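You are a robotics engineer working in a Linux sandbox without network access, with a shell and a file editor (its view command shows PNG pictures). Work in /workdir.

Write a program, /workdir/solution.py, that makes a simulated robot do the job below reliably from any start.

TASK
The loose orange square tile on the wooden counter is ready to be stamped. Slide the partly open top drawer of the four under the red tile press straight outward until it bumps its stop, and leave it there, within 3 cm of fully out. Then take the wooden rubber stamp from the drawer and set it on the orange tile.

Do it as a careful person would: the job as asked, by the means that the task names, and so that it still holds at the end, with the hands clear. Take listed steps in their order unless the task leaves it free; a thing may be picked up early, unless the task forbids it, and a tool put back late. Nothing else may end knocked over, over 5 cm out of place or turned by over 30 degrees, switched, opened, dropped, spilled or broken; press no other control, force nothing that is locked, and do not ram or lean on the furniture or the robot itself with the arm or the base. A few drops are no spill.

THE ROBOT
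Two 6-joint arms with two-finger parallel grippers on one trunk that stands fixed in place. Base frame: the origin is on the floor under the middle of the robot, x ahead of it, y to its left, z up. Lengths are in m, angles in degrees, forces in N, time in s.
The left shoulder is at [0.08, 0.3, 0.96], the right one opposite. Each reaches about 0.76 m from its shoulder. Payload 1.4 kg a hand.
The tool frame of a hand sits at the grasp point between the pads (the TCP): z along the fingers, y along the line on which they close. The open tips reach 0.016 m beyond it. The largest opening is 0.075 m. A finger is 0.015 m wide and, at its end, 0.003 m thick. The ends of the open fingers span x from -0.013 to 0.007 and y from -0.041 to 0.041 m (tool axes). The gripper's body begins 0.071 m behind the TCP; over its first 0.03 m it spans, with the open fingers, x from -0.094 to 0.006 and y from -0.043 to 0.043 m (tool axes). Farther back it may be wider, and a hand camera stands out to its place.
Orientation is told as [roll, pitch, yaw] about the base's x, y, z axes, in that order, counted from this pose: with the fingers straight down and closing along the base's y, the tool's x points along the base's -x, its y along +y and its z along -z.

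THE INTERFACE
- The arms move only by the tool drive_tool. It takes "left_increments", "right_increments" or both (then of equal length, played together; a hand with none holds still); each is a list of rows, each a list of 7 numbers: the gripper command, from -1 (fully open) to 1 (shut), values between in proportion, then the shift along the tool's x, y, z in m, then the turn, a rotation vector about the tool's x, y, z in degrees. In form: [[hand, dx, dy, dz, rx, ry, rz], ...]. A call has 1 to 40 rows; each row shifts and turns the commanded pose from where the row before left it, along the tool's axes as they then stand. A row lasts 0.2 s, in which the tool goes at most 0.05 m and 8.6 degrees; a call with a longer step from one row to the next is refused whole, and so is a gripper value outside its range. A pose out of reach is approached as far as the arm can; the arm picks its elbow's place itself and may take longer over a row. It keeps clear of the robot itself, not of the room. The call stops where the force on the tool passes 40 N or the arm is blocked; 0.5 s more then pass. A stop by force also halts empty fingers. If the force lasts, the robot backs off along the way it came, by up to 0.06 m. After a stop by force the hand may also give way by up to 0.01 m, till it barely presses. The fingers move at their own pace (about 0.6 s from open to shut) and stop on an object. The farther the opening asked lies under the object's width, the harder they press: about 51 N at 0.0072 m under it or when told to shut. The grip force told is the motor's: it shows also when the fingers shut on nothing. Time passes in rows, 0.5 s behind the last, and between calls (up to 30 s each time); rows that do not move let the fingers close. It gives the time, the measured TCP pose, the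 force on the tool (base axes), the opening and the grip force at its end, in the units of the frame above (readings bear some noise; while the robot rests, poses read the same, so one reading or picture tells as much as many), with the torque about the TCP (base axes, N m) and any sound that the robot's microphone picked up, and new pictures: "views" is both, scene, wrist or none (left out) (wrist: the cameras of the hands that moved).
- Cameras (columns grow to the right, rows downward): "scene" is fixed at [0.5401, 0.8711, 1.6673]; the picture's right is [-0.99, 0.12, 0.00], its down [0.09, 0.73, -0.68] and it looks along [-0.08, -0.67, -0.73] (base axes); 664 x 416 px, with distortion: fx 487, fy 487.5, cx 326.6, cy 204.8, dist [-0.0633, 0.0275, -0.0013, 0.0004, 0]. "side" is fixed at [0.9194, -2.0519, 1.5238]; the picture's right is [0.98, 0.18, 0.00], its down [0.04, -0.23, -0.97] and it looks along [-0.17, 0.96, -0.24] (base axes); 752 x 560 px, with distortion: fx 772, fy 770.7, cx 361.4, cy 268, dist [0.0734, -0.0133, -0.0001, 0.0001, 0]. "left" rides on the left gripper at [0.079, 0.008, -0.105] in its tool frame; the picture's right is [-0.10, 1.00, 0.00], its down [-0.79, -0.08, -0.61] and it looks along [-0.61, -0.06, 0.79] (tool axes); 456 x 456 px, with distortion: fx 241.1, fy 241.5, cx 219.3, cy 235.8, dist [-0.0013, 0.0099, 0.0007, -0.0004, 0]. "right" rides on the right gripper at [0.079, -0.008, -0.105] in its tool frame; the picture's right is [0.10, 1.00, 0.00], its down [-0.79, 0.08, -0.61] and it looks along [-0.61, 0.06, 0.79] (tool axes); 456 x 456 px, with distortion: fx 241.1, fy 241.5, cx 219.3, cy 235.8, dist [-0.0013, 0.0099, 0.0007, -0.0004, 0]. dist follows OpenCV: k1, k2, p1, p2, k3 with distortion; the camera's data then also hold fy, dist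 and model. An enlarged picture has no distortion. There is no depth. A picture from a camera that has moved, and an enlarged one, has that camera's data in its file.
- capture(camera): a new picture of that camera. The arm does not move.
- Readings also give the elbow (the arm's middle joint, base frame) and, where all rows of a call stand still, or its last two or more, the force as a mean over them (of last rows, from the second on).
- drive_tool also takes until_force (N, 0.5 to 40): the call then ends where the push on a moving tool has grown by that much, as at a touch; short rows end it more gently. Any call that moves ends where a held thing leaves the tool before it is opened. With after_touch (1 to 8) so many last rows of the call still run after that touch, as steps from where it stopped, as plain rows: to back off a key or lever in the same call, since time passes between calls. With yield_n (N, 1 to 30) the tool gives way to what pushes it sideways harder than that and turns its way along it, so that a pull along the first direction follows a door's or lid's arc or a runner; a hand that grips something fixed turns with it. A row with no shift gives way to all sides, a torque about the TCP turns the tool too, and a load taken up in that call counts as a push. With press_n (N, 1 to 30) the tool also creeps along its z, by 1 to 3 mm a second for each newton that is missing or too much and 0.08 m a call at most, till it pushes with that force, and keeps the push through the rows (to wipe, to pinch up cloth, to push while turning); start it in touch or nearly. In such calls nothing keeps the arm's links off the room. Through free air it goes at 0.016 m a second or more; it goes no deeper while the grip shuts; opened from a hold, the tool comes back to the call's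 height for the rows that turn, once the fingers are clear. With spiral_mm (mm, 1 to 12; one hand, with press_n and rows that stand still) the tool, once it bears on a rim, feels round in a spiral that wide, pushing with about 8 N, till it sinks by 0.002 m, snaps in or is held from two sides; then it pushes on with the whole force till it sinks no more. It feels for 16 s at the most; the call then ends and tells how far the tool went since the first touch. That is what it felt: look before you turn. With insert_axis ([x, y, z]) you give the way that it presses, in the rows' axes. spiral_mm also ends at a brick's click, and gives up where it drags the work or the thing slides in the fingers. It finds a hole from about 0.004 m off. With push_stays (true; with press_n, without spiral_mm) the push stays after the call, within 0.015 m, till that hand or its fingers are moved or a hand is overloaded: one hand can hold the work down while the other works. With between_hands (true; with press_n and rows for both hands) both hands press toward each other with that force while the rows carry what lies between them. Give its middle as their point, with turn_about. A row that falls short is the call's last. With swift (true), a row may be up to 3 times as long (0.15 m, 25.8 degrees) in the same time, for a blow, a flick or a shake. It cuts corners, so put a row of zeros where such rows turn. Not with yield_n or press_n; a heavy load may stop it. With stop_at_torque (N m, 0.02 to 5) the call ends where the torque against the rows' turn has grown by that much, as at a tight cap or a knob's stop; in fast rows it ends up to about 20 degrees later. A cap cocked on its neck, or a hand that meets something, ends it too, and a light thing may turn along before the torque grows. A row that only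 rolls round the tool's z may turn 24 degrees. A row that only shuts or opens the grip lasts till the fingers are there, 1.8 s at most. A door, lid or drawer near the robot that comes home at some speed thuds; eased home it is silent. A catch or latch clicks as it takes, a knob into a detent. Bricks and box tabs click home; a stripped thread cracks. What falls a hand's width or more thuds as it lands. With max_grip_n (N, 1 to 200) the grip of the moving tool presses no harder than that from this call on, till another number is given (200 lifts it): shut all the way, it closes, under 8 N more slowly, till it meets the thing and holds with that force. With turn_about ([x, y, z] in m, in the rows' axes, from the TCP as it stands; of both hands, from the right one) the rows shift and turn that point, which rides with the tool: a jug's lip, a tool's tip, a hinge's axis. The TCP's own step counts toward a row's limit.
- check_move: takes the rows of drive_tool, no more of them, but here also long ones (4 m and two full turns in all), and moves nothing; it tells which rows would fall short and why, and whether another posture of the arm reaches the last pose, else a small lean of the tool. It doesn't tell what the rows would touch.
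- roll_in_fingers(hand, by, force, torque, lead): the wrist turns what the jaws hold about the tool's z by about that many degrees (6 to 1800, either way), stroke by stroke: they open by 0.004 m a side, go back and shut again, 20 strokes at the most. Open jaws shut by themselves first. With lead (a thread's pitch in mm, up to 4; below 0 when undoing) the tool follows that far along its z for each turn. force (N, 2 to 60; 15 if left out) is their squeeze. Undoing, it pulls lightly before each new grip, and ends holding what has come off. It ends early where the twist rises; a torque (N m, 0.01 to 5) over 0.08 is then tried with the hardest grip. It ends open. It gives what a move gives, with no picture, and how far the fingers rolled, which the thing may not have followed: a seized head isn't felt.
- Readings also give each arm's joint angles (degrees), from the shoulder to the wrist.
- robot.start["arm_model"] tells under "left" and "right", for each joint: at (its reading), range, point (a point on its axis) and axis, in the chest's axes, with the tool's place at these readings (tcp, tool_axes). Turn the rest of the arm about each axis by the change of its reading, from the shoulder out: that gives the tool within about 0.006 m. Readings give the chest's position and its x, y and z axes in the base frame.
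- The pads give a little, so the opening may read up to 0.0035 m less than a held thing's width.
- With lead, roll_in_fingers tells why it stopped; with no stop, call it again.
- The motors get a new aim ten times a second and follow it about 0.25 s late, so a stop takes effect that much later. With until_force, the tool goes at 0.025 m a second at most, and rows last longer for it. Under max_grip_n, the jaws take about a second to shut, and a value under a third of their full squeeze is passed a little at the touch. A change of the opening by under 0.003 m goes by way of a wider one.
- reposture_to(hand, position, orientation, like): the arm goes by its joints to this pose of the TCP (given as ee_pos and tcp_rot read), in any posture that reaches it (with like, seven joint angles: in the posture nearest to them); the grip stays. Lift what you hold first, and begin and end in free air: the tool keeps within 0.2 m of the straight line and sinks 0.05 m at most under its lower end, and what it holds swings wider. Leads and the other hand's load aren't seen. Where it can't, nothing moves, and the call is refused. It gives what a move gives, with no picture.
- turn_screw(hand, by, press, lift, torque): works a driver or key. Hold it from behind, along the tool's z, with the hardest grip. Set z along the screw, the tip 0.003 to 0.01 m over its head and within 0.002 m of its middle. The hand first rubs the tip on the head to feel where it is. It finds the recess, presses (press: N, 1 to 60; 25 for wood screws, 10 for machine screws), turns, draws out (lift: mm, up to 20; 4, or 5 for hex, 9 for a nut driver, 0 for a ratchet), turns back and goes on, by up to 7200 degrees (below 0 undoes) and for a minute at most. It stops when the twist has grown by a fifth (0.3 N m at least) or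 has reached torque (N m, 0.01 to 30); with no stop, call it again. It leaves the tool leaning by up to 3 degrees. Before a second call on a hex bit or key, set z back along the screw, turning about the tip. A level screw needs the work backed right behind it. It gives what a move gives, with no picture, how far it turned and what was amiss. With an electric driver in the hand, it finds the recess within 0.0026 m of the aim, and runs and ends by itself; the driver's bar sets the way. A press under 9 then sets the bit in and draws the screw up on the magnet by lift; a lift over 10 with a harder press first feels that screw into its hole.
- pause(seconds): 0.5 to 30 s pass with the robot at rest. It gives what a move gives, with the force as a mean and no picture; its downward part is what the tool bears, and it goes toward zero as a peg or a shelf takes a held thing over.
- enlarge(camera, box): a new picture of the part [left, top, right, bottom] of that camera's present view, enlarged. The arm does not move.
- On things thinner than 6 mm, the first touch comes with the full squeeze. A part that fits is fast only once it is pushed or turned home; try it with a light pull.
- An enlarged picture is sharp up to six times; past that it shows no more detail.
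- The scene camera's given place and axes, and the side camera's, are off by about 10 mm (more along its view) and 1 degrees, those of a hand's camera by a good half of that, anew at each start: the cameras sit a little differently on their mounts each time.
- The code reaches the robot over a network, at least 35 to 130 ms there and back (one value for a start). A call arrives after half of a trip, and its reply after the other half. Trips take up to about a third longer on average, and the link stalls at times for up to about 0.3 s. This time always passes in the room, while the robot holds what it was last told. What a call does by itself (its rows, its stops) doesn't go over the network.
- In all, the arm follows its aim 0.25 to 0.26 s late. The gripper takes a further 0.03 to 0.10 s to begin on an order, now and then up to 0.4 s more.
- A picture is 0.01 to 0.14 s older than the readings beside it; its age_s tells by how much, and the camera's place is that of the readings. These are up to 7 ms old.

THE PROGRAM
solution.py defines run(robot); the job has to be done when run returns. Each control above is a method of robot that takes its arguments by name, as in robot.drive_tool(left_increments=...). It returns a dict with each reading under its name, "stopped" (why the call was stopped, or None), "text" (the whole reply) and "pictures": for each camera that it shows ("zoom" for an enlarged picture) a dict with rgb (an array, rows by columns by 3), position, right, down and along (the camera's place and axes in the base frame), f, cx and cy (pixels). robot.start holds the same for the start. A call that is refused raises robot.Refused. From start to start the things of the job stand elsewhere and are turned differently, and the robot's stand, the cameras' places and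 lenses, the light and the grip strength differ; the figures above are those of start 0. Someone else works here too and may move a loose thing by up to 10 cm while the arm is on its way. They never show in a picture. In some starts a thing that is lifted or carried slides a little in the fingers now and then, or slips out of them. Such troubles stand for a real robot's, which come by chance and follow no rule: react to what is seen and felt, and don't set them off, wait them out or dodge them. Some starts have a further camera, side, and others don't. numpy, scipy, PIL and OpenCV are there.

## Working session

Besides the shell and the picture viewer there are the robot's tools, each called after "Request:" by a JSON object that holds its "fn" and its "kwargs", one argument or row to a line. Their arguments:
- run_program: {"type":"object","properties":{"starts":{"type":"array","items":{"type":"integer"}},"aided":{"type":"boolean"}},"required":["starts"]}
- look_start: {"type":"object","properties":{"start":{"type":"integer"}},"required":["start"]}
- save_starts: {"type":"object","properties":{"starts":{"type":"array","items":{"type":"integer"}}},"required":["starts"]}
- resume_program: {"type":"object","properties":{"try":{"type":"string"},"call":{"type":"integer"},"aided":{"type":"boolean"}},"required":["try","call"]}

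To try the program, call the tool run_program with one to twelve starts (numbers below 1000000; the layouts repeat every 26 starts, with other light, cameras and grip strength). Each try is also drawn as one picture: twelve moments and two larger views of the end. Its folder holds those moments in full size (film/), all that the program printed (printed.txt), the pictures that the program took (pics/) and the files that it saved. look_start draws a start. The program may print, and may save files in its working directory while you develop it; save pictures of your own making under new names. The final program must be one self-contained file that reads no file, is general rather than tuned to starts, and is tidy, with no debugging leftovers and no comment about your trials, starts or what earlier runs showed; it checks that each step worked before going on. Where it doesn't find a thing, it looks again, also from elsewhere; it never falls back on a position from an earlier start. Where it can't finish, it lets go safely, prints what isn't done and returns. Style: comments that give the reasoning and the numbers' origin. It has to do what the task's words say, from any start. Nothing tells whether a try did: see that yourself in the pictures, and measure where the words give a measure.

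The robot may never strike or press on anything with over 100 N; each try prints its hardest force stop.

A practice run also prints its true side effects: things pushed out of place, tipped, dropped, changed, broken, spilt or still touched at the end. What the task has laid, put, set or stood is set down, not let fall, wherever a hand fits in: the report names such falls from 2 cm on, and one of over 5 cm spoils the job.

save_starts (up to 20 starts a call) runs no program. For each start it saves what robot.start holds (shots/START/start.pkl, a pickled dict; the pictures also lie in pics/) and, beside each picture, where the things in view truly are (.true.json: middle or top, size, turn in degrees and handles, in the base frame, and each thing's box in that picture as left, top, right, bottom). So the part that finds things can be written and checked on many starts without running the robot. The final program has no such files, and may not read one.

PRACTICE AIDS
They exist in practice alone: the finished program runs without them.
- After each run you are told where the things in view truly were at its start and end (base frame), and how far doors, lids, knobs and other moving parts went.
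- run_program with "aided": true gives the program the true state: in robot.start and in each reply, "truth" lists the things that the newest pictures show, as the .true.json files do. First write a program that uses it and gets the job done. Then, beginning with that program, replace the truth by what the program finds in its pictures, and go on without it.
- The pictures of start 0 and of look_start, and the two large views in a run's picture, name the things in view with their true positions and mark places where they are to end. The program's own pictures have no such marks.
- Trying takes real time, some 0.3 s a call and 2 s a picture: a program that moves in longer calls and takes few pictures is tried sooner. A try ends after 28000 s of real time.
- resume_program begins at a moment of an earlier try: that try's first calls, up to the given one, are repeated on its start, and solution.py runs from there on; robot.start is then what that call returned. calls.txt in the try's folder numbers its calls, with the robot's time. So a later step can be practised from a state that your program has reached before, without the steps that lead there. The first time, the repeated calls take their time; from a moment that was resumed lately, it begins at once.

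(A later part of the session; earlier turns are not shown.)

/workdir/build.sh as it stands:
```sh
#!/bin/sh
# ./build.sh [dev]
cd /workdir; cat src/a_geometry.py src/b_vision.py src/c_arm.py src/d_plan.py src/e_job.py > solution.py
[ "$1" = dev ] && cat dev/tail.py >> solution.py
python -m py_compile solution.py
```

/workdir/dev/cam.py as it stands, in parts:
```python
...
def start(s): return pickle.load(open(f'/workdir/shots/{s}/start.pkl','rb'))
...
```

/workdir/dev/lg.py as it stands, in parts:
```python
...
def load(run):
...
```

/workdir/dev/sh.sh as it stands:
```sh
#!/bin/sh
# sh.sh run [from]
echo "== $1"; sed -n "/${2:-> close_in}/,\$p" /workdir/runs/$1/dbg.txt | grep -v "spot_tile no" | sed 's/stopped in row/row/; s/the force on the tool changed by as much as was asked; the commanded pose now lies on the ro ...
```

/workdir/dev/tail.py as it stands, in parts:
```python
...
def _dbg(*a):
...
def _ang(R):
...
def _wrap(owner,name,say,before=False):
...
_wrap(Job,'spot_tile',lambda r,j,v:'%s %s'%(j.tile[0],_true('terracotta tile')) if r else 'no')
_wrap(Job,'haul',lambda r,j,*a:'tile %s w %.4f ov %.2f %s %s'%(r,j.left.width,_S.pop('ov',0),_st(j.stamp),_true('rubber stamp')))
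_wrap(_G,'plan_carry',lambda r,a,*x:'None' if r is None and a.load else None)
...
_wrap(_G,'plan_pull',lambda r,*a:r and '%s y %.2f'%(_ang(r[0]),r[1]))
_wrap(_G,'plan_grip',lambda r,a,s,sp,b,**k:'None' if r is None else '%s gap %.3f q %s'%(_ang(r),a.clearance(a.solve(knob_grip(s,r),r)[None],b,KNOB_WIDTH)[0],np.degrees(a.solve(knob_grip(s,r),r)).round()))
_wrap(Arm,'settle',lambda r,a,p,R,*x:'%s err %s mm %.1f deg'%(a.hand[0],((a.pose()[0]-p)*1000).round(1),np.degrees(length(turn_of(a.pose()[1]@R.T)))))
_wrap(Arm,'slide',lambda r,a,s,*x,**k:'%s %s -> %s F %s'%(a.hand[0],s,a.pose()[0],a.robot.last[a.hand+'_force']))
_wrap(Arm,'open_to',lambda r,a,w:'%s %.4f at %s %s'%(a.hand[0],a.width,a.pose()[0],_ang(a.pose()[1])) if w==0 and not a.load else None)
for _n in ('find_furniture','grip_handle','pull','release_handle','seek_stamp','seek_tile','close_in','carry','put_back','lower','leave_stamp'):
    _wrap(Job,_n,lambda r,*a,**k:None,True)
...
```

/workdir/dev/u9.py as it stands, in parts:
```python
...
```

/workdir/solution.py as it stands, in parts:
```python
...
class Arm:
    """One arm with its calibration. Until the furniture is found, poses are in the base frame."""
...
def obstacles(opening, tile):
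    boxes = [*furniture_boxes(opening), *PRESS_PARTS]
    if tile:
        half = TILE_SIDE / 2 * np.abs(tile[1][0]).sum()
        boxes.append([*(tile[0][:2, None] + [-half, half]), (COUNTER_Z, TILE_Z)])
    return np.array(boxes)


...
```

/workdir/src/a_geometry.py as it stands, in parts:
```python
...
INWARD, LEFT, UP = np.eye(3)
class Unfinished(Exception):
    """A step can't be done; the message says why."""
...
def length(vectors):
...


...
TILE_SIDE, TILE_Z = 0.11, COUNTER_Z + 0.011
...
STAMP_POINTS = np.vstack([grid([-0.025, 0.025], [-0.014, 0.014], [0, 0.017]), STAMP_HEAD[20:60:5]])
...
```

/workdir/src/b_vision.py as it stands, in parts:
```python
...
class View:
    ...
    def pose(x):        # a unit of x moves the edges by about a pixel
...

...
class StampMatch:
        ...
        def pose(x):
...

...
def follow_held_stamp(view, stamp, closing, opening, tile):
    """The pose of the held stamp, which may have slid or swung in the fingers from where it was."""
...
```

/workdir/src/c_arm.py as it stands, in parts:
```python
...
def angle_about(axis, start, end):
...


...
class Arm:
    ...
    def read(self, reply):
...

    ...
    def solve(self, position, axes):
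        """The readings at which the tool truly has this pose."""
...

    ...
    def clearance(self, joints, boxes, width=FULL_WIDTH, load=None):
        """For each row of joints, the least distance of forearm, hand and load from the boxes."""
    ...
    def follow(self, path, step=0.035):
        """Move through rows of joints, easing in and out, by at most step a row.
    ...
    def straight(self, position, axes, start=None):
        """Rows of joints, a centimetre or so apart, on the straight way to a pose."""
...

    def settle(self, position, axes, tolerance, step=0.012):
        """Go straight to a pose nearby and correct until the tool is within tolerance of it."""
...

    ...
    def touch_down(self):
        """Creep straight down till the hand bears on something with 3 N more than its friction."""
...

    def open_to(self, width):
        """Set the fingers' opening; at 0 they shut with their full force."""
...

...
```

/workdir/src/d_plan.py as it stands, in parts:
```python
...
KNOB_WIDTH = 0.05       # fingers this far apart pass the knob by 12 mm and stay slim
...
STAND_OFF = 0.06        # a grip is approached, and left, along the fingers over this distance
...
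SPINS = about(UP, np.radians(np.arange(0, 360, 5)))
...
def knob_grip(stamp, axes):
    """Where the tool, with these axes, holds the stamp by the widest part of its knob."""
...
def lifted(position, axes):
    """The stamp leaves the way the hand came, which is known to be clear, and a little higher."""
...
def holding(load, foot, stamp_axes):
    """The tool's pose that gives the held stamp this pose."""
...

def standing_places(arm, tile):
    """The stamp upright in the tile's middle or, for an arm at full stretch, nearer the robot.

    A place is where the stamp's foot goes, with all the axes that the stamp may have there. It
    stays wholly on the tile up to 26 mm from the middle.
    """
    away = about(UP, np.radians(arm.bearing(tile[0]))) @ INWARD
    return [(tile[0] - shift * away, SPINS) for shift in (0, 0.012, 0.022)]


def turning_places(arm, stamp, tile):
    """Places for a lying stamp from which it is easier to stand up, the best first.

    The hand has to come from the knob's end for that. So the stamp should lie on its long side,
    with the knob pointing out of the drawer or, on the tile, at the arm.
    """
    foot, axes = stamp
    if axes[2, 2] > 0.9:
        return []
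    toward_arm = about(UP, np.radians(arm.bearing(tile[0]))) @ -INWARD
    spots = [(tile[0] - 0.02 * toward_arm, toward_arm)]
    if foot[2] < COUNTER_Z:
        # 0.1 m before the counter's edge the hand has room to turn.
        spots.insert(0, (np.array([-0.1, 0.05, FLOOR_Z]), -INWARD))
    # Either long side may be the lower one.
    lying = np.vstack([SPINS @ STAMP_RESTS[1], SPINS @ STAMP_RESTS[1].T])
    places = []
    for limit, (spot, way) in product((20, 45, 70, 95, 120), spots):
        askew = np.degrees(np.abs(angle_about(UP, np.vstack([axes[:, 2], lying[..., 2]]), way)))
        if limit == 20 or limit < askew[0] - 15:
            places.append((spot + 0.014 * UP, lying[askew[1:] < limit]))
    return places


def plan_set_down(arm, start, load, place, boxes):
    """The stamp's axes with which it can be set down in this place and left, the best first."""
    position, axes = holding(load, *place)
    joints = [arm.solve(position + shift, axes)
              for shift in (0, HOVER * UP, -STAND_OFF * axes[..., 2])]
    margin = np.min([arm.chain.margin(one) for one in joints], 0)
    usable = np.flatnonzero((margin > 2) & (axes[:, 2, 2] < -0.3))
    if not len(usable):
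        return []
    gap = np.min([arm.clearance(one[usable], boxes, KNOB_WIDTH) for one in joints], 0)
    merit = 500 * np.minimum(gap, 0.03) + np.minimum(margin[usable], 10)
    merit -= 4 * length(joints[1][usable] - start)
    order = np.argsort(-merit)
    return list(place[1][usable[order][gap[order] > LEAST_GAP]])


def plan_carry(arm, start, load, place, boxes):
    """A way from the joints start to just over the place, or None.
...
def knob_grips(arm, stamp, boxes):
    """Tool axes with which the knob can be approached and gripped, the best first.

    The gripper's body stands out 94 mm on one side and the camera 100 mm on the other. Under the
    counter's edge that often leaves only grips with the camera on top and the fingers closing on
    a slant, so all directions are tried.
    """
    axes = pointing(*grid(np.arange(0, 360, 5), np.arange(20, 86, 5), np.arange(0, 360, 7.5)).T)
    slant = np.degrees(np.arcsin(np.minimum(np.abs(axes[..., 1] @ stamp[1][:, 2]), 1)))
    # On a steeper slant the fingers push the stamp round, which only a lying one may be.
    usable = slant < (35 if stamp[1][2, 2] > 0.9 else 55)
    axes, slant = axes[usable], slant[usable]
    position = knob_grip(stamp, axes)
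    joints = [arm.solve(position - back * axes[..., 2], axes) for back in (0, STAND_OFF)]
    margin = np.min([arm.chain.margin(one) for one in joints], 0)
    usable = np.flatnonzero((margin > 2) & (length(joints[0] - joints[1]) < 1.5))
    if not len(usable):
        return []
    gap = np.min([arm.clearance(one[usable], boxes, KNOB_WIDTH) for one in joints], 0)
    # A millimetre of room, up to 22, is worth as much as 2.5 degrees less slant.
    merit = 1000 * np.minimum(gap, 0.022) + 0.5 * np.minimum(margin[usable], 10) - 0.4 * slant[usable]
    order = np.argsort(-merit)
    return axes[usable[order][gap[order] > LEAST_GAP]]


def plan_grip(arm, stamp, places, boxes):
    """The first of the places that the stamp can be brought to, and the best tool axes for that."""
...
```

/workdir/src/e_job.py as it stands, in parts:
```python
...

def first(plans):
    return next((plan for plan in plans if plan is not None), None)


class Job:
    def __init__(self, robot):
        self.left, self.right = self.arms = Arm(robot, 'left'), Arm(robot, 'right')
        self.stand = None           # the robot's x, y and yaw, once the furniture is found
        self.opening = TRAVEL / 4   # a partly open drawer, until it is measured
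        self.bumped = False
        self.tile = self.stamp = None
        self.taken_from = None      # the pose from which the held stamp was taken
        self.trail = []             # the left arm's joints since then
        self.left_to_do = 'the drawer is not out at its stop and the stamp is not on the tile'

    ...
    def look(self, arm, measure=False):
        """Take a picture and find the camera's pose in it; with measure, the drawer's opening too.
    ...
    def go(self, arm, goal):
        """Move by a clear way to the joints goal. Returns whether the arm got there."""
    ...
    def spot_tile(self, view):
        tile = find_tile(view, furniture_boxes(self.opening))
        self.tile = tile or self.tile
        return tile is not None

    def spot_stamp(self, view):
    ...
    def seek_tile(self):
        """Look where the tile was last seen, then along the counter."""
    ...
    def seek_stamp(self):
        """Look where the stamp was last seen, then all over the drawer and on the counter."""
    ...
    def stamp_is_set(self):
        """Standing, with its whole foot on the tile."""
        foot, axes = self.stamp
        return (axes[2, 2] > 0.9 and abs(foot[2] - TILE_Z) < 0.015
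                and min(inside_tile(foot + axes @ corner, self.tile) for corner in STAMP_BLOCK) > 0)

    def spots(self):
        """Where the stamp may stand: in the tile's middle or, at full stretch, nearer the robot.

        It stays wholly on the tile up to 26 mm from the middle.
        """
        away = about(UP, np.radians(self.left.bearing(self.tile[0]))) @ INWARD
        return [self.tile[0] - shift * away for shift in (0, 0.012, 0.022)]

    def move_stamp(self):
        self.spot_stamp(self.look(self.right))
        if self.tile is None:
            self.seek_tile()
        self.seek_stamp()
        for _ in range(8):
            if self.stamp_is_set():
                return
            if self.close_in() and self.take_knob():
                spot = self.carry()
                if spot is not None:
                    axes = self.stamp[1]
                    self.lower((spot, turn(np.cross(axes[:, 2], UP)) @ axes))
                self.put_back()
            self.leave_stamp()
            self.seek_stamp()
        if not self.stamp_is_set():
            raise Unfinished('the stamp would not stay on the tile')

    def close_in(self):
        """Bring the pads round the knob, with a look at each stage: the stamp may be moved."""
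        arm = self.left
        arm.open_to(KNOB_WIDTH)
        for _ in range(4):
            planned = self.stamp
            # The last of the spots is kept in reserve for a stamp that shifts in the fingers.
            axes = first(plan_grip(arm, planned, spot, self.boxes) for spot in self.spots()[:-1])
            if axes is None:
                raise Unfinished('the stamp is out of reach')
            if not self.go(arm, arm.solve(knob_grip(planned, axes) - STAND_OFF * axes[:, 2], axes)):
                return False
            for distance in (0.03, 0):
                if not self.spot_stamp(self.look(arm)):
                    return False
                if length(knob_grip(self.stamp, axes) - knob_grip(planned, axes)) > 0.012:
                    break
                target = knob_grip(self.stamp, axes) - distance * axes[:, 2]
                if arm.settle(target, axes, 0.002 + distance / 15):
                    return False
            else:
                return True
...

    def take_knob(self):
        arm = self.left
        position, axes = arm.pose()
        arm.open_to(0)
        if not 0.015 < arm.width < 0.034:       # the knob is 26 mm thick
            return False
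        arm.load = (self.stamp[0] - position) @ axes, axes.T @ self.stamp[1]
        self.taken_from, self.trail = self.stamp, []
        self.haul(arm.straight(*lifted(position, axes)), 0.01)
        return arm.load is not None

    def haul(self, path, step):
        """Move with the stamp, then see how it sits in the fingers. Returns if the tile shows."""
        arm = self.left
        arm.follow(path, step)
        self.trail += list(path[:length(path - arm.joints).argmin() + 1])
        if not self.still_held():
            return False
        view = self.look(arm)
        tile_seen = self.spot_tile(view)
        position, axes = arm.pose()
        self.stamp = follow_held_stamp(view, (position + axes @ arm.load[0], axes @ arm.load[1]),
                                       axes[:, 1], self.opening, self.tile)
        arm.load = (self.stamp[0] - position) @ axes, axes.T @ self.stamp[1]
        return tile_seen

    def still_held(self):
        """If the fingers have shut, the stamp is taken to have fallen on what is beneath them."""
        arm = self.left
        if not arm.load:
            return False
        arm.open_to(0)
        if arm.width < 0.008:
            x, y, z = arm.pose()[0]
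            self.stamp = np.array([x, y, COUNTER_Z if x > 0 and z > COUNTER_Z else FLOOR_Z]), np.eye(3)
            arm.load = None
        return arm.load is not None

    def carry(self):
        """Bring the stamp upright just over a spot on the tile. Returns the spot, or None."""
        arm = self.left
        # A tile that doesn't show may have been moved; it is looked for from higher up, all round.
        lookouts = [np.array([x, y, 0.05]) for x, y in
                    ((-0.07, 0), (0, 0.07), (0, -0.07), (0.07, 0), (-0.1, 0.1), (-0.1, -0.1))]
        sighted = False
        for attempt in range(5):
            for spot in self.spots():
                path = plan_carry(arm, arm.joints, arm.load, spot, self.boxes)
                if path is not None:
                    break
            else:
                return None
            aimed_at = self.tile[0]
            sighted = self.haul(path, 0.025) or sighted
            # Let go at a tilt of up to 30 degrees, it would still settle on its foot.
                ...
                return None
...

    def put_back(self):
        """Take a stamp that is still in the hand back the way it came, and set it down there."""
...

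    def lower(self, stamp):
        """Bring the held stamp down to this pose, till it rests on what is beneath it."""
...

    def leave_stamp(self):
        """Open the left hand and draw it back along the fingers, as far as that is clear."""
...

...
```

```bash
cd /workdir && python - <<'E'
p='src/d_plan.py'; s=open(p).read()
s=s.replace('''    The hand has to come from the knob's end for that. So the stamp should lie on its long side,
    with the knob pointing out of the drawer or, on the tile, at the arm.
''','''    The hand has to come from the knob's end for that, so the knob should point out of the drawer
    or, on the tile, at the arm. Later places turn it only part of the way.
''')
old=s[s.index("    # Either long side may be the lower one."):s.index("def plan_set_down(")]
new='''    turned, height, places = SPINS @ axes, -(STAMP_POINTS @ axes[2]).min(), []
    for limit, (spot, way) in product((20, 45, 70, 95, 120), spots):
        askew = np.degrees(np.abs(angle_about(UP, turned[..., 2], way)))
        if askew[0] > limit + 15 or (limit == 20 and length(foot - spot) > 0.05):
            places.append((spot + height * UP, turned[askew < limit]))
    return places


'''
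s=s.replace(old,new); open(p,'w').write(s)

p='src/e_job.py'; s=open(p).read()
s=s.replace('''def first(plans):
    return next((plan for plan in plans if plan is not None), None)


''','')
old=s[s.index("    def spots(self):"):s.index("    def take_knob(self):")]
new='''    def move_stamp(self):
        self.spot_stamp(self.look(self.right))
        if self.tile is None:
            self.seek_tile()
        self.seek_stamp()
        for _ in range(8):
            if self.stamp_is_set():
                return
            place = self.close_in()
            if place and self.take_knob():
                place = self.carry_to_tile() if upright(place[1][0]) else self.carry(place)
                if place:
                    self.lower(place)
                self.put_back()
            self.leave_stamp()
            self.seek_stamp()
        if not self.stamp_is_set():
            raise Unfinished('the stamp would not stay on the tile')

    def close_in(self):
        """Bring the pads round the knob, with a look at each stage: the stamp may be moved.

        Returns the place that the grip is meant for, or None if the pads didn't get there.
        """
        arm = self.left
        arm.open_to(KNOB_WIDTH)
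        for _ in range(4):
            planned = self.stamp
            # The last standing place is kept in reserve for a stamp that shifts in the fingers.
            places = standing_places(arm, self.tile)[:-1] + turning_places(arm, planned, self.tile)
            place, axes = plan_grip(arm, planned, places, self.boxes)
            if not self.go(arm, arm.solve(knob_grip(planned, axes) - STAND_OFF * axes[:, 2], axes)):
                return None
            for distance in (0.03, 0):
                if not self.spot_stamp(self.look(arm)):
                    return None
                if length(knob_grip(self.stamp, axes) - knob_grip(planned, axes)) > 0.012:
                    break
                target = knob_grip(self.stamp, axes) - distance * axes[:, 2]
                if arm.settle(target, axes, 0.002 + distance / 15):
                    return None
            else:
                return place
        return None

'''
s=s.replace(old,new)
old=s[s.index("    def carry(self):"):s.index("    def put_back(self):")]
new='''    def carry(self, *places):
        """Bring the stamp just over the first of the places in reach. Returns that one, or None."""
        arm = self.left
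        for place in places:
            path = plan_carry(arm, arm.joints, arm.load, place, self.boxes)
            if path is not None:
                return place if self.haul(path, 0.025) else None
        return None

    def carry_to_tile(self):
        """Bring the stamp upright over the tile, as seen from there. Returns the place, or None."""
        arm = self.left
        # A tile that doesn't show may have been moved; it is looked for from higher up, all round.
        lookouts = [np.array([x, y, 0.05]) for x, y in
                    ((-0.07, 0), (0, 0.07), (0, -0.07), (0.07, 0), (-0.1, 0.1), (-0.1, -0.1))]
        before = self.tile
        for attempt in range(5):
            aimed_at = self.tile[0]
            place = self.carry(*standing_places(arm, self.tile))
            if not place:
                return None
            # Let go at a tilt of up to 30 degrees, it would still settle on its foot.
            if (self.tile is not before and length(self.tile[0] - aimed_at) < 0.02
                    and self.stamp[1][2, 2] > np.cos(np.radians(10 + 3 * attempt))):
                return place[0] + self.tile[0] - aimed_at, place[1]
            while arm.load and self.tile is before and lookouts:
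                self.carry((place[0] + lookouts.pop(0), place[1]))
            if not arm.load or self.tile is before:
                return None
        return None

'''
s=s.replace(old,new)
old=s[s.index("    def take_knob(self):"):s.index("    def still_held(self):")]
new='''    def take_knob(self):
        """Grip the knob and lift it clear. Returns whether the stamp came along."""
        arm = self.left
        position, axes = arm.pose()
        arm.open_to(0)
        if not 0.015 < arm.width < 0.034:       # the knob is 26 mm thick
            return False
        arm.load = (self.stamp[0] - position) @ axes, axes.T @ self.stamp[1]
        self.taken_from, self.trail = (self.stamp[0], self.stamp[1][None]), []
        return self.haul(arm.straight(*lifted(position, axes)), 0.01)

    def haul(self, path, step):
        """Move with the stamp and see how it then sits in the fingers. Returns if it still does."""
        arm = self.left
        arm.follow(path, step)
        self.trail += list(path[:length(path - arm.joints).argmin() + 1])
        if not self.still_held():
            return False
        view = self.look(arm)
        self.spot_tile(view)
        position, axes = arm.pose()
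        self.stamp = follow_held_stamp(view, (position + axes @ arm.load[0], axes @ arm.load[1]),
                                       axes[:, 1], self.opening, self.tile)
        arm.load = (self.stamp[0] - position) @ axes, axes.T @ self.stamp[1]
        return True

'''
s=s.replace(old,new)
old=s[s.index("    def lower(self, stamp):"):s.index("    def leave_stamp(self):")]
new='''    def lower(self, place):
        """Bring the held stamp down in this place, turned no more than need be, till it rests."""
        arm = self.left
        foot, choices = place
        stamp = foot, choices[(choices * (arm.pose()[1] @ arm.load[1])).sum((1, 2)).argmax()]
        position, axes = holding(arm.load, *stamp)
        arm.settle(position + 0.012 * UP, axes, 0.004, 0.008)
        if self.still_held():
            arm.touch_down()
        if self.still_held():
            self.stamp, arm.load = stamp, None

'''
s=s.replace(old,new)
s=s.replace("self.taken_from = None      # the pose from which the held stamp was taken","self.taken_from = None      # the place from which the held stamp was taken")
s=s.replace("return (axes[2, 2] > 0.9 and abs(foot[2] - TILE_Z) < 0.015","return (upright(axes) and abs(foot[2] - TILE_Z) < 0.015")
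open(p,'w').write(s)

p='src/d_plan.py'; s=open(p).read()
s=s.replace("    if axes[2, 2] > 0.9:\n        return []","    if upright(axes):\n        return []").replace("(35 if stamp[1][2, 2] > 0.9 else 55)","(35 if upright(stamp[1]) else 55)")
s=s.replace("def standing_places(",'''def upright(stamp_axes):
    return stamp_axes[2, 2] > 0.9


def standing_places(''')
open(p,'w').write(s)

p='dev/tail.py'; s=open(p).read()
s=s.replace("_wrap(Job,'haul',lambda r,j,*a:'tile %s w","_wrap(Job,'haul',lambda r,j,*a:'held %s w")
old=s[s.index("_wrap(_G,'plan_grip'"):s.index("_wrap(Arm,'settle'")]
s=s.replace(old,"_wrap(_G,'plan_grip',lambda r,a,s,sp,b,**k:'to %s %s %s gap %.3f q %s'%(r[0][0],len(r[0][1]),_ang(r[1]),a.clearance(a.solve(knob_grip(s,r[1]),r[1])[None],b,KNOB_WIDTH)[0],np.degrees(a.solve(knob_grip(s,r[1]),r[1])).round()))\n")
s=s.replace("'close_in','carry',","'close_in','carry_to_tile',")
open(p,'w').write(s)
E
./build.sh; dev/sh.sh 014_start125 '> carry' | head -22;  cd dev; (OMP_NUM_THREADS=1 timeout 570 python u9.py 1 > o1.txt & OMP_NUM_THREADS=1 timeout 570 python u9.py 2 > o2.txt; wait); cat o1.txt o2.txt | grep -E "LOOP|ok|FAIL[0-9][0-9]" | cut -c1-130
```

```text
== 014_start125
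 88.6 > carry
 98.8 look l #54 fit 0.63 d [-4 6 -3] mm 1.0 deg op 
 98.8 haul tile False w 0.0254 ov 0.88 mid [0.125 0.232 0.986] tilt 0 yaw 89 (1.0s)
105.7 look l #58 fit 0.63 d [3 1 2] mm 0.3 deg op 
105.7 spot_tile [0.13 0.227 0.921] 
105.7 haul tile True w 0.0254 ov 0.88 mid [0.067 0.231 1.036] tilt 1 yaw 90 
110.8 look l #62 fit 0.58 d [-2 -3 0] mm 0.4 deg op 
110.8 spot_tile [0.128 0.228 0.921] 
110.8 haul tile True w 0.0254 ov 0.88 mid [0.129 0.222 0.989] tilt 1 yaw 85 
110.8 > lower
115.1 settle l err [-0.5 0.5 0.4] mm 0.3 deg 
119.0 touch_down -> [0.128 0.226 0.977] F [8.1, -0.4, 4.2] | time_s: 119.0 left_ee_pos: [0.6812, 0.3976, 0.9894] left_tcp_rot: [-5.4, -55.0, 31.1] lef
120.2 > put_back
120.2 > leave_stamp
123.7 > seek_stamp
126.4 look l #72 fit 0.61 d [1 2 1] mm 0.5 deg op 
126.4 spot_tile [0.133 0.227 0.921] 
126.4 spot_stamp True ov 0.88 mid [0.132 0.226 0.957] tilt 0 yaw 83 
128.6 look r #74 fit 0.63 d [1 0 0] mm 0.1 deg op 0.474 
 3 [-0.13  0.1   0.77] az  -48 rest 0.0 FAIL60 2s
16 [0.06 0.15 0.92] az  -41 rest 0.0 FAIL19 2s
21 [-0.18  0.12  0.77] az   32 rest -0.3 |  -10 45    0 z0.79 az -46 FAIL12 6s
24 [-0.06  0.09  0.77] az   72 rest 0.0 FAIL11 2s
ok 37 52
 3 [-0.22  0.04  0.77] az  -22 rest 0.0 FAIL93 2s
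12 [-0.12  0.15  0.77] az   30 rest -0.3 FAIL108 4s
23 [-0.13  0.19  0.77] az -143 rest 0.0 FAIL35 3s
ok 34 52
```

```bash
cd /workdir && python - <<'E'
p='src/e_job.py'; s=open(p).read()
s=s.replace("        self.tile = self.stamp = None\n","        self.tile = self.stamp = None\n        self.tile_is_fresh = False  # the tile has been seen since the stamp set off toward it\n")
s=s.replace("""        self.tile = tile or self.tile
        return tile is not None
""","""        if tile:
            self.tile, self.tile_is_fresh = tile, True
        return tile is not None
""")
s=s.replace("        before = self.tile\n","        self.tile_is_fresh = False\n")
s=s.replace("if (self.tile is not before and length","if (self.tile_is_fresh and length")
s=s.replace("while arm.load and self.tile is before and lookouts:","while arm.load and lookouts and not self.tile_is_fresh:")
s=s.replace("if not arm.load or self.tile is before:","if not (arm.load and self.tile_is_fresh):")
open(p,'w').write(s)
E
cat > dev/drop.py <<'E'

# ---- drop injection (aided practice only)
_follow=Arm.follow; _D={'n':0}
def _dropping(s,path,step=0.035):
    if s.load:
        _D['n']+=1
        if _D['n']==2:
            u=(abs(hash(tuple(s.robot.start['left_joint angles']+s.robot.start['right_joint angles'])))%1000)/1000
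            P=s.pose(path)[0]; d=np.r_[0,np.cumsum(length(np.diff(P,axis=0)))]; k=max(2,int(np.searchsorted(d,(.15+.7*u)*d[-1])))
            _follow(s,path[:k],step); _dbg('DROP at',s.pose()[0],u); s.open_to(.05); s.grip=1.0; return 'slipped'
    return _follow(s,path,step)
Arm.follow=_dropping
E
./build.sh dev; cat dev/drop.py >> solution.py; python -m py_compile solution.py
```

```text
(no output)
```

Request:
{"fn": "run_program", "kwargs": {
  "starts": [1,5,13,16,20,22],
  "aided": true
}}

```text
start 1: the program ran to its end; ended at 120 s after 65 calls; force stops 0; side effects: stamp was dropped, not set down; picture: runs/015_start1/film.png
truly, at the start (base frame, m): top counter drawer middle [0.784, 0.242, 0.779], slid to 0.1 (shut 0.0, open 0.475); terracotta tile middle [0.598, 0.381, 0.915], turned -52.0 degrees; round-end wooden modelling tool middle [0.68, 0.298, 0.762], turned 45.0 degrees; pointed wooden modelling tool middle [0.722, 0.255, 0.762], turned 47.0 degrees; slant-end wooden modelling tool middle [0.764, 0.213, 0.762], turned 49.0 degrees; press ram middle [0.785, 0.318, 1.048], slid to -0.0 (shut 0.0, open 0.05); pencil middle [0.795, 0.182, 0.763], turned 48.0 degrees
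truly, at the end (base frame, m): top counter drawer middle [0.519, -0.023, 0.779], slid to 0.475 (shut 0.0, open 0.475); rubber stamp middle [0.63, 0.167, 0.773], turned 32.0 degrees; terracotta tile middle [0.598, 0.381, 0.915], turned -52.0 degrees; press ram middle [0.785, 0.318, 1.048], slid to -0.0 (shut 0.0, open 0.05); pencil middle [0.53, -0.083, 0.763], turned 48.0 degrees; slant-end wooden modelling tool middle [0.499, -0.052, 0.762], turned 49.0 degrees
truly, parts that move: top counter drawer slides from 0 (shut) to 475 (open) mm: 100 at the start, 100 to 475 on the way, 475 at the end; press ram slides from 0 (shut) to 50 (open) mm: -0 at the start, -0 to -0 on the way, -0 at the end; second counter drawer slides from 0 (shut) to 475 (open) mm: 0 at the start, 0 to 0 on the way, 0 at the end; third counter drawer slides from 0 (shut) to 475 (open) mm: 0 at the start, 0 to 0 on the way, 0 at the end; press lever turns from 0 (shut) to 100 (open) degrees: -0 at the start, -0 to -0 on the way, -0 at the end
Not done: the stamp is not on the tile, because the stamp is out of reach.

start 5: the program ran to its end; ended at 235 s after 135 calls; force stops 0; side effects: stamp was dropped, not set down; picture: runs/015_start5/film.png
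truly, at the start (base frame, m): top counter drawer middle [0.784, 0.242, 0.779], slid to 0.1 (shut 0.0, open 0.475); rubber stamp middle [0.875, 0.355, 0.795], turned 30.0 degrees; terracotta tile middle [0.64, 0.404, 0.915], turned 130.0 degrees; round-end wooden modelling tool middle [0.661, 0.316, 0.762], turned 45.0 degrees; pointed wooden modelling tool middle [0.704, 0.274, 0.762], turned 47.0 degrees; slant-end wooden modelling tool middle [0.746, 0.231, 0.762], turned 49.0 degrees; press ram middle [0.785, 0.318, 1.048], slid to -0.0 (shut 0.0, open 0.05); small ring mould middle [0.724, 0.366, 0.632], turned 45.0 degrees; pencil middle [0.795, 0.182, 0.763], turned 48.0 degrees
truly, at the end (base frame, m): top counter drawer middle [0.518, -0.023, 0.779], slid to 0.475 (shut 0.0, open 0.475); rubber stamp middle [0.618, 0.07, 0.773], turned -168.0 degrees; terracotta tile middle [0.64, 0.404, 0.915], turned 130.0 degrees; slant-end wooden modelling tool middle [0.481, -0.034, 0.762], turned 49.0 degrees; pointed wooden modelling tool middle [0.438, 0.009, 0.762], turned 47.0 degrees; round-end wooden modelling tool middle [0.396, 0.051, 0.762], turned 45.0 degrees; pencil middle [0.53, -0.083, 0.763], turned 48.0 degrees; ruler middle [0.636, -0.104, 0.761], turned 45.0 degrees; press ram middle [0.785, 0.318, 1.048], slid to -0.0 (shut 0.0, open 0.05)
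truly, parts that move: top counter drawer slides from 0 (shut) to 475 (open) mm: 100 at the start, 100 to 475 on the way, 475 at the end; press ram slides from 0 (shut) to 50 (open) mm: -0 at the start, -0 to -0 on the way, -0 at the end; second counter drawer slides from 0 (shut) to 475 (open) mm: 0 at the start, 0 to 0 on the way, 0 at the end; press lever turns from 0 (shut) to 100 (open) degrees: -0 at the start, -0 to -0 on the way, -0 at the end
Not done: the stamp is not on the tile, because the stamp would not stay on the tile.

start 13: the program ran to its end; ended at 215 s after 122 calls; force stops 0; side effects: stamp was dropped, not set down; picture: runs/015_start13/film.png
truly, at the start (base frame, m): top counter drawer middle [0.819, 0.207, 0.779], slid to 0.1 (shut 0.0, open 0.475); terracotta tile middle [0.605, 0.293, 0.915], turned 157.0 degrees; round-end wooden modelling tool middle [0.658, 0.319, 0.762], turned 45.0 degrees; pointed wooden modelling tool middle [0.701, 0.276, 0.762], turned 47.0 degrees; slant-end wooden modelling tool middle [0.743, 0.234, 0.762], turned 49.0 degrees; small ring mould middle [0.759, 0.331, 0.632], turned 45.0 degrees
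truly, at the end (base frame, m): top counter drawer middle [0.554, -0.058, 0.779], slid to 0.475 (shut 0.0, open 0.475); rubber stamp middle [0.853, -0.007, 0.779], turned 155.0 degrees; terracotta tile middle [0.635, 0.297, 0.915], turned 158.0 degrees; press ram middle [0.82, 0.283, 1.048], slid to -0.0 (shut 0.0, open 0.05); press lever middle [0.916, 0.271, 1.218], turned to -0.0 degrees (shut 0.0, open 100.0); pencil middle [0.565, -0.118, 0.763], turned 48.0 degrees
truly, parts that move: top counter drawer slides from 0 (shut) to 475 (open) mm: 100 at the start, 100 to 475 on the way, 475 at the end; press ram slides from 0 (shut) to 50 (open) mm: -0 at the start, -0 to -0 on the way, -0 at the end; second counter drawer slides from 0 (shut) to 475 (open) mm: 0 at the start, 0 to 0 on the way, 0 at the end; third counter drawer slides from 0 (shut) to 475 (open) mm: 0 at the start, 0 to 0 on the way, 0 at the end; press lever turns from 0 (shut) to 100 (open) degrees: -0 at the start, -0 to -0 on the way, -0 at the end
Not done: the stamp is not on the tile, because the stamp was not found.

start 16: the program ran to its end; ended at 124 s after 66 calls; force stops 0; side effects: stamp was dropped, not set down; rubber stamp was let fall 20 cm into its place; picture: runs/015_start16/film.png
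truly, at the start (base frame, m): top counter drawer middle [0.784, 0.242, 0.779], slid to 0.1 (shut 0.0, open 0.475); rubber stamp middle [0.869, 0.322, 0.795], turned 161.0 degrees; terracotta tile middle [0.625, 0.395, 0.915], turned 126.0 degrees; round-end wooden modelling tool middle [0.684, 0.293, 0.762], turned 45.0 degrees; pointed wooden modelling tool middle [0.727, 0.25, 0.762], turned 47.0 degrees; slant-end wooden modelling tool middle [0.769, 0.208, 0.762], turned 49.0 degrees; press ram middle [0.785, 0.318, 1.048], slid to -0.0 (shut 0.0, open 0.05); pencil middle [0.795, 0.182, 0.763], turned 48.0 degrees
truly, at the end (base frame, m): top counter drawer middle [0.519, -0.023, 0.779], slid to 0.4748 (shut 0.0, open 0.475); rubber stamp middle [0.78, 0.013, 0.773], turned -121.0 degrees; terracotta tile middle [0.625, 0.395, 0.915], turned 126.0 degrees; round-end wooden modelling tool middle [0.419, 0.028, 0.762], turned 45.0 degrees; press ram middle [0.785, 0.318, 1.048], slid to -0.0 (shut 0.0, open 0.05); pointed wooden modelling tool middle [0.462, -0.015, 0.762], turned 47.0 degrees; slant-end wooden modelling tool middle [0.504, -0.057, 0.762], turned 49.0 degrees; pencil middle [0.53, -0.083, 0.763], turned 48.0 degrees; ruler middle [0.636, -0.104, 0.761], turned 45.0 degrees; press lever middle [0.88, 0.307, 1.218], turned to -0.0 degrees (shut 0.0, open 100.0)
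truly, parts that move: top counter drawer slides from 0 (shut) to 475 (open) mm: 100 at the start, 100 to 475 on the way, 474.8 at the end; press ram slides from 0 (shut) to 50 (open) mm: -0 at the start, -0 to -0 on the way, -0 at the end; second counter drawer slides from 0 (shut) to 475 (open) mm: 0 at the start, 0 to 0 on the way, 0 at the end; press lever turns from 0 (shut) to 100 (open) degrees: -0 at the start, -0 to -0 on the way, -0 at the end
Not done: the stamp is not on the tile, because the stamp is out of reach.

start 20: the program ran to its end; ended at 166 s after 89 calls; force stops 0; side effects: none; picture: runs/015_start20/film.png
truly, at the start (base frame, m): top counter drawer middle [0.784, 0.242, 0.779], slid to 0.1 (shut 0.0, open 0.475); terracotta tile middle [0.614, 0.298, 0.915], turned 42.0 degrees; pointed wooden modelling tool middle [0.653, 0.325, 0.762], turned 47.0 degrees; slant-end wooden modelling tool middle [0.695, 0.282, 0.762], turned 49.0 degrees; press ram middle [0.785, 0.318, 1.048], slid to -0.0 (shut 0.0, open 0.05); pencil middle [0.795, 0.182, 0.763], turned 48.0 degrees
truly, at the end (base frame, m): top counter drawer middle [0.519, -0.023, 0.779], slid to 0.4749 (shut 0.0, open 0.475); rubber stamp middle [0.615, 0.298, 0.956], turned -74.0 degrees; terracotta tile middle [0.614, 0.299, 0.915], turned 42.0 degrees; press ram middle [0.785, 0.318, 1.048], slid to -0.0 (shut 0.0, open 0.05); press lever middle [0.88, 0.307, 1.218], turned to -0.0 degrees (shut 0.0, open 100.0); pencil middle [0.53, -0.083, 0.763], turned 48.0 degrees; round-end wooden modelling tool middle [0.345, 0.102, 0.762], turned 45.0 degrees
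truly, parts that move: top counter drawer slides from 0 (shut) to 475 (open) mm: 100 at the start, 100 to 475 on the way, 474.9 at the end; press ram slides from 0 (shut) to 50 (open) mm: -0 at the start, -0 to -0 on the way, -0 at the end; second counter drawer slides from 0 (shut) to 475 (open) mm: 0 at the start, 0 to 0 on the way, 0 at the end; third counter drawer slides from 0 (shut) to 475 (open) mm: 0 at the start, 0 to 0 on the way, 0 at the end; press lever turns from 0 (shut) to 100 (open) degrees: -0 at the start, -0 to -0 on the way, -0 at the end
The drawer is out at its stop and the stamp stands on the tile.

start 22: the program ran to its end; ended at 164 s after 96 calls; force stops 0; side effects: none; picture: runs/015_start22/film.png
truly, at the start (base frame, m): top counter drawer middle [0.819, 0.207, 0.779], slid to 0.1 (shut 0.0, open 0.475); terracotta tile middle [0.69, 0.194, 0.915], turned -45.0 degrees; round-end wooden modelling tool middle [0.752, 0.366, 0.762], turned 45.0 degrees; pointed wooden modelling tool middle [0.795, 0.324, 0.762], turned 47.0 degrees; small ring mould middle [0.759, 0.331, 0.632], turned 45.0 degrees
truly, at the end (base frame, m): top counter drawer middle [0.554, -0.058, 0.779], slid to 0.475 (shut 0.0, open 0.475); rubber stamp middle [0.694, 0.193, 0.956], turned -125.0 degrees; terracotta tile middle [0.691, 0.194, 0.915], turned -45.0 degrees; press ram middle [0.82, 0.283, 1.048], slid to -0.0 (shut 0.0, open 0.05); round-end wooden modelling tool middle [0.487, 0.101, 0.762], turned 45.0 degrees; pointed wooden modelling tool middle [0.53, 0.059, 0.762], turned 47.0 degrees; press lever middle [0.916, 0.271, 1.218], turned to -0.0 degrees (shut 0.0, open 100.0); slant-end wooden modelling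 tool middle [0.572, 0.016, 0.762], turned 49.0 degrees; pencil middle [0.565, -0.118, 0.763], turned 48.0 degrees
truly, parts that move: top counter drawer slides from 0 (shut) to 475 (open) mm: 100 at the start, 100 to 475 on the way, 475 at the end; press ram slides from 0 (shut) to 50 (open) mm: -0 at the start, -0 to -0 on the way, -0 at the end; second counter drawer slides from 0 (shut) to 475 (open) mm: 0 at the start, 0 to 0 on the way, 0 at the end; third counter drawer slides from 0 (shut) to 475 (open) mm: 0 at the start, 0 to 0 on the way, 0 at the end; press lever turns from 0 (shut) to 100 (open) degrees: -0 at the start, -0 to -0 on the way, -0 at the end
The drawer is out at its stop and the stamp stands on the tile.
```

```bash
cd /workdir && for s in 1 16 22; do dev/sh.sh 015_start$s DROP 135 | grep -v -E "look l|settle|spot_tile|touch_down" | head -24; done; dev/sh.sh 015_start5 DROP 135 | grep -v -E "look l|spot_tile" | head -40
```

```text
== 015_start1
 96.4 DROP at [0.037 0.175 1.009] 0.91
 97.8 SOUND ['heard: thud']
 99.3 haul held False w 0.0001 ov 0.00 mid [0.037 0.174 0.946] tilt 0 yaw 0 TRUE [-0.017 0.055 0.773] yaw -13.0 tilt 89 
 99.3 > put_back
 99.3 > leave_stamp
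103.5 > seek_stamp
108.7 spot_stamp True ov 0.83 mid [-0.015 0.052 0.773] tilt 90 yaw 167 TRUE [-0.017 0.055 0.773] yaw -13.0 tilt 89 
113.3 spot_stamp True ov 0.78 mid [-0.017 0.051 0.773] tilt 90 yaw 167 TRUE [-0.017 0.055 0.773] yaw -13.0 tilt 89 
113.3 > close_in
115.9 > put_back
115.9 > leave_stamp
== 015_start16
 96.9 DROP at [-0.118 0.038 1.013] 0.359
 98.2 SOUND ['heard: thud']
 99.6 haul held False w 0.0000 ov 0.00 mid [-0.116 0.042 0.794] tilt 0 yaw 0 TRUE [-0.019 -0.16 0.773] yaw -166.0 tilt 89 
 99.6 > put_back
 99.6 > leave_stamp
105.2 > seek_stamp
111.9 spot_stamp True ov 0.84 mid [-0.018 -0.168 0.773] tilt 90 yaw -168 TRUE [-0.019 -0.16 0.773] yaw -166.0 tilt 89 
117.3 spot_stamp True ov 0.85 mid [-0.018 -0.162 0.773] tilt 90 yaw -167 TRUE [-0.019 -0.16 0.773] yaw -166.0 tilt 89 
117.3 > close_in
119.9 > put_back
119.9 > leave_stamp
== 015_start22
101.0 DROP at [-0.076 0.074 0.967] 0.497
102.8 SOUND ['heard: thud']
104.2 haul held False w 0.0000 ov 0.00 mid [-0.077 0.074 0.794] tilt 0 yaw 0 TRUE [-0.076 0.071 0.795] yaw -158.0 tilt 0 
104.2 > put_back
104.2 > leave_stamp
108.5 > seek_stamp
113.2 spot_stamp True ov 0.92 mid [-0.076 0.068 0.794] tilt 0 yaw 22 TRUE [-0.076 0.071 0.795] yaw -158.0 tilt 0 
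113.2 > close_in
115.9 plan_grip to [0.043 0.081 0.921] 72 az -30 dip 35 roll -0 slant -0 gap 0.030 q [ 28. 53. 80. 1. 126. 29.] 
120.9 spot_stamp True ov 0.87 mid [-0.074 0.069 0.794] tilt 0 yaw 21 TRUE [-0.076 0.071 0.795] yaw -158.0 tilt 0 
124.1 spot_stamp True ov 0.83 mid [-0.074 0.07 0.794] tilt 0 yaw 22 TRUE [-0.076 0.071 0.795] yaw -158.0 tilt 0 
133.1 open_to l 0.0254 at [-0.079 0.073 0.814] az -30 dip 35 roll 0 slant 0 
137.3 haul held True w 0.0254 ov 0.84 mid [-0.096 0.083 0.812] tilt 1 yaw 21 TRUE [-0.098 0.086 0.813] yaw -158.0 tilt 1 (1.1s)
137.3 > carry_to_tile
146.2 haul held True w 0.0254 ov 0.82 mid [0.036 0.082 0.991] tilt 0 yaw 10 TRUE [0.034 0.084 0.992] yaw -170.0 tilt 1 (1.1s)
146.2 > lower
154.1 > put_back
154.1 > leave_stamp
158.6 > seek_stamp
161.9 spot_stamp True ov 0.84 mid [0.047 0.079 0.957] tilt 0 yaw -171 TRUE [0.047 0.079 0.956] yaw -170.0 tilt 0 
164.3 look r #96 fit 0.61 d [ 1 -1 1] mm 0.3 deg op 0.474 (1.3s)
== 015_start5
 94.1 DROP at [0.071 0.156 1.009] 0.929
 95.5 SOUND ['heard: thud']
 97.0 haul held False w 0.0002 ov 0.00 mid [0.072 0.154 0.946] tilt 0 yaw 0 TRUE [-0.094 -0.005 0.773] yaw -213.0 tilt 89 
 97.0 > put_back
 97.0 > leave_stamp
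100.8 > seek_stamp
108.0 spot_stamp False ov 0.00 TRUE [-0.094 -0.005 0.773] yaw -213.0 tilt 89 
116.5 spot_stamp False ov 0.00 TRUE [-0.094 -0.005 0.773] yaw -213.0 tilt 89 
121.9 spot_stamp True ov 0.72 mid [-0.093 -0.008 0.773] tilt 90 yaw 147 TRUE [-0.094 -0.005 0.773] yaw -213.0 tilt 89 
126.6 spot_stamp False ov 0.64 TRUE [-0.094 -0.005 0.773] yaw -213.0 tilt 89 
130.2 spot_stamp True ov 0.76 mid [-0.097 -0.008 0.773] tilt 90 yaw 146 TRUE [-0.094 -0.005 0.773] yaw -213.0 tilt 89 
133.5 spot_stamp True ov 0.80 mid [-0.095 -0.007 0.773] tilt 90 yaw 146 TRUE [-0.094 -0.005 0.773] yaw -213.0 tilt 89 
133.5 > close_in
136.5 plan_grip to [0.161 0.214 0.921] 72 az -105 dip 50 roll -0 slant 0 gap 0.007 q [ 15. 71. 45. 36. 63. -38.] 
140.8 spot_stamp False ov 0.52 TRUE [-0.094 -0.005 0.773] yaw -213.0 tilt 89 
140.8 > leave_stamp
144.7 > seek_stamp
148.3 spot_stamp True ov 0.80 mid [-0.095 -0.006 0.773] tilt 90 yaw 146 TRUE [-0.094 -0.005 0.773] yaw -213.0 tilt 89 
148.3 > close_in
151.2 plan_grip to [0.161 0.214 0.921] 72 az -105 dip 50 roll -0 slant 0 gap 0.007 q [ 16. 71. 45. 36. 63. -38.] 
155.6 spot_stamp False ov 0.63 TRUE [-0.094 -0.005 0.773] yaw -213.0 tilt 89 
155.6 > leave_stamp
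159.1 > seek_stamp
162.7 spot_stamp True ov 0.80 mid [-0.094 -0.005 0.773] tilt 90 yaw 146 TRUE [-0.094 -0.005 0.773] yaw -213.0 tilt 89 
162.7 > close_in
165.3 plan_grip to [0.161 0.214 0.921] 72 az -105 dip 50 roll -0 slant 0 gap 0.007 q [ 16. 71. 45. 36. 63. -38.] 
169.8 spot_stamp False ov 0.57 TRUE [-0.094 -0.005 0.773] yaw -213.0 tilt 89 
169.8 > leave_stamp
173.6 > seek_stamp
177.2 spot_stamp True ov 0.79 mid [-0.095 -0.006 0.773] tilt 90 yaw 146 TRUE [-0.094 -0.005 0.773] yaw -213.0 tilt 89 
177.2 > close_in
180.0 plan_grip to [0.161 0.214 0.921] 72 az -105 dip 50 roll -0 slant 0 gap 0.007 q [ 16. 71. 45. 36. 63. -38.] 
184.3 spot_stamp False ov 0.54 TRUE [-0.094 -0.005 0.773] yaw -213.0 tilt 89 
184.3 > leave_stamp
188.0 > seek_stamp
191.8 spot_stamp True ov 0.79 mid [-0.095 -0.006 0.773] tilt 90 yaw 146 TRUE [-0.094 -0.005 0.773] yaw -213.0 tilt 89 
191.8 > close_in
194.4 plan_grip to [0.161 0.214 0.921] 72 az -105 dip 50 roll -0 slant 0 gap 0.007 q [ 16. 71. 46. 35. 63. -38.] 
198.5 spot_stamp False ov 0.56 TRUE [-0.094 -0.005 0.773] yaw -213.0 tilt 89 
```

```bash
cd /workdir && dev/sh.sh 015_start13 DROP 135 | grep -v -E "look l|spot_tile" | head -36; dev/sh.sh 015_start20 DROP 135 | grep -E "DROP|spot_stamp" | head -3
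```

```text
== 015_start13
101.4 DROP at [-0.067 0.096 0.968] 0.419
102.7 SOUND ['heard: thud']
104.1 haul held False w 0.0000 ov 0.00 mid [-0.067 0.096 0.794] tilt 0 yaw 0 TRUE [ 0.018 -0.175 0.779] yaw 110.0 tilt 105 
104.1 > put_back
104.1 > leave_stamp
109.9 > seek_stamp
118.0 spot_stamp False ov 0.00 TRUE [ 0.018 -0.175 0.779] yaw 110.0 tilt 105 
123.2 spot_stamp False ov 0.00 TRUE [ 0.018 -0.175 0.779] yaw 110.0 tilt 105 
128.4 spot_stamp False ov 0.00 TRUE [ 0.018 -0.175 0.779] yaw 110.0 tilt 105 
132.4 spot_stamp False ov 0.00 TRUE [ 0.018 -0.175 0.779] yaw 110.0 tilt 105 
135.9 spot_stamp False ov 0.00 TRUE [ 0.018 -0.175 0.779] yaw 110.0 tilt 105 
140.3 spot_stamp False ov 0.00 TRUE [ 0.018 -0.175 0.779] yaw 110.0 tilt 105 
143.8 spot_stamp False ov 0.53 TRUE [ 0.018 -0.175 0.779] yaw 110.0 tilt 105 
149.6 spot_stamp False ov 0.00 TRUE [ 0.018 -0.175 0.779] yaw 110.0 tilt 105 
153.5 spot_stamp False ov 0.52 TRUE [ 0.018 -0.175 0.779] yaw 110.0 tilt 105 
158.2 spot_stamp False ov 0.52 TRUE [ 0.018 -0.175 0.779] yaw 110.0 tilt 105 
163.3 spot_stamp False ov 0.00 TRUE [ 0.018 -0.175 0.779] yaw 110.0 tilt 105 
168.6 spot_stamp False ov 0.00 TRUE [ 0.018 -0.175 0.779] yaw 110.0 tilt 105 
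172.1 spot_stamp False ov 0.00 TRUE [ 0.018 -0.175 0.779] yaw 110.0 tilt 105 
178.5 spot_stamp False ov 0.50 TRUE [ 0.018 -0.175 0.779] yaw 110.0 tilt 105 
183.2 spot_stamp False ov 0.51 TRUE [ 0.018 -0.175 0.779] yaw 110.0 tilt 105 
187.1 spot_stamp False ov 0.00 TRUE [ 0.018 -0.175 0.779] yaw 110.0 tilt 105 
192.2 spot_stamp False ov 0.54 TRUE [ 0.018 -0.175 0.779] yaw 110.0 tilt 105 
196.5 spot_stamp False ov 0.00 TRUE [ 0.018 -0.175 0.779] yaw 110.0 tilt 105 
201.2 spot_stamp False ov 0.00 TRUE [ 0.018 -0.175 0.779] yaw 110.0 tilt 105 
208.1 spot_stamp False ov 0.00 TRUE [ 0.018 -0.175 0.779] yaw 110.0 tilt 105 
215.3 spot_stamp False ov 0.00 TRUE [ 0.018 -0.175 0.779] yaw 110.0 tilt 105 
215.3 > put_back
 98.3 DROP at [-0.072 0.152 0.996] 0.634
114.2 spot_stamp True ov 0.89 mid [-0.068 0.145 0.794] tilt 0 yaw 73 TRUE [-0.07 0.148 0.795] yaw -108.0 tilt 0 
123.5 spot_stamp True ov 0.87 mid [-0.069 0.147 0.794] tilt 0 yaw 71 TRUE [-0.07 0.148 0.795] yaw -108.0 tilt 0 
```

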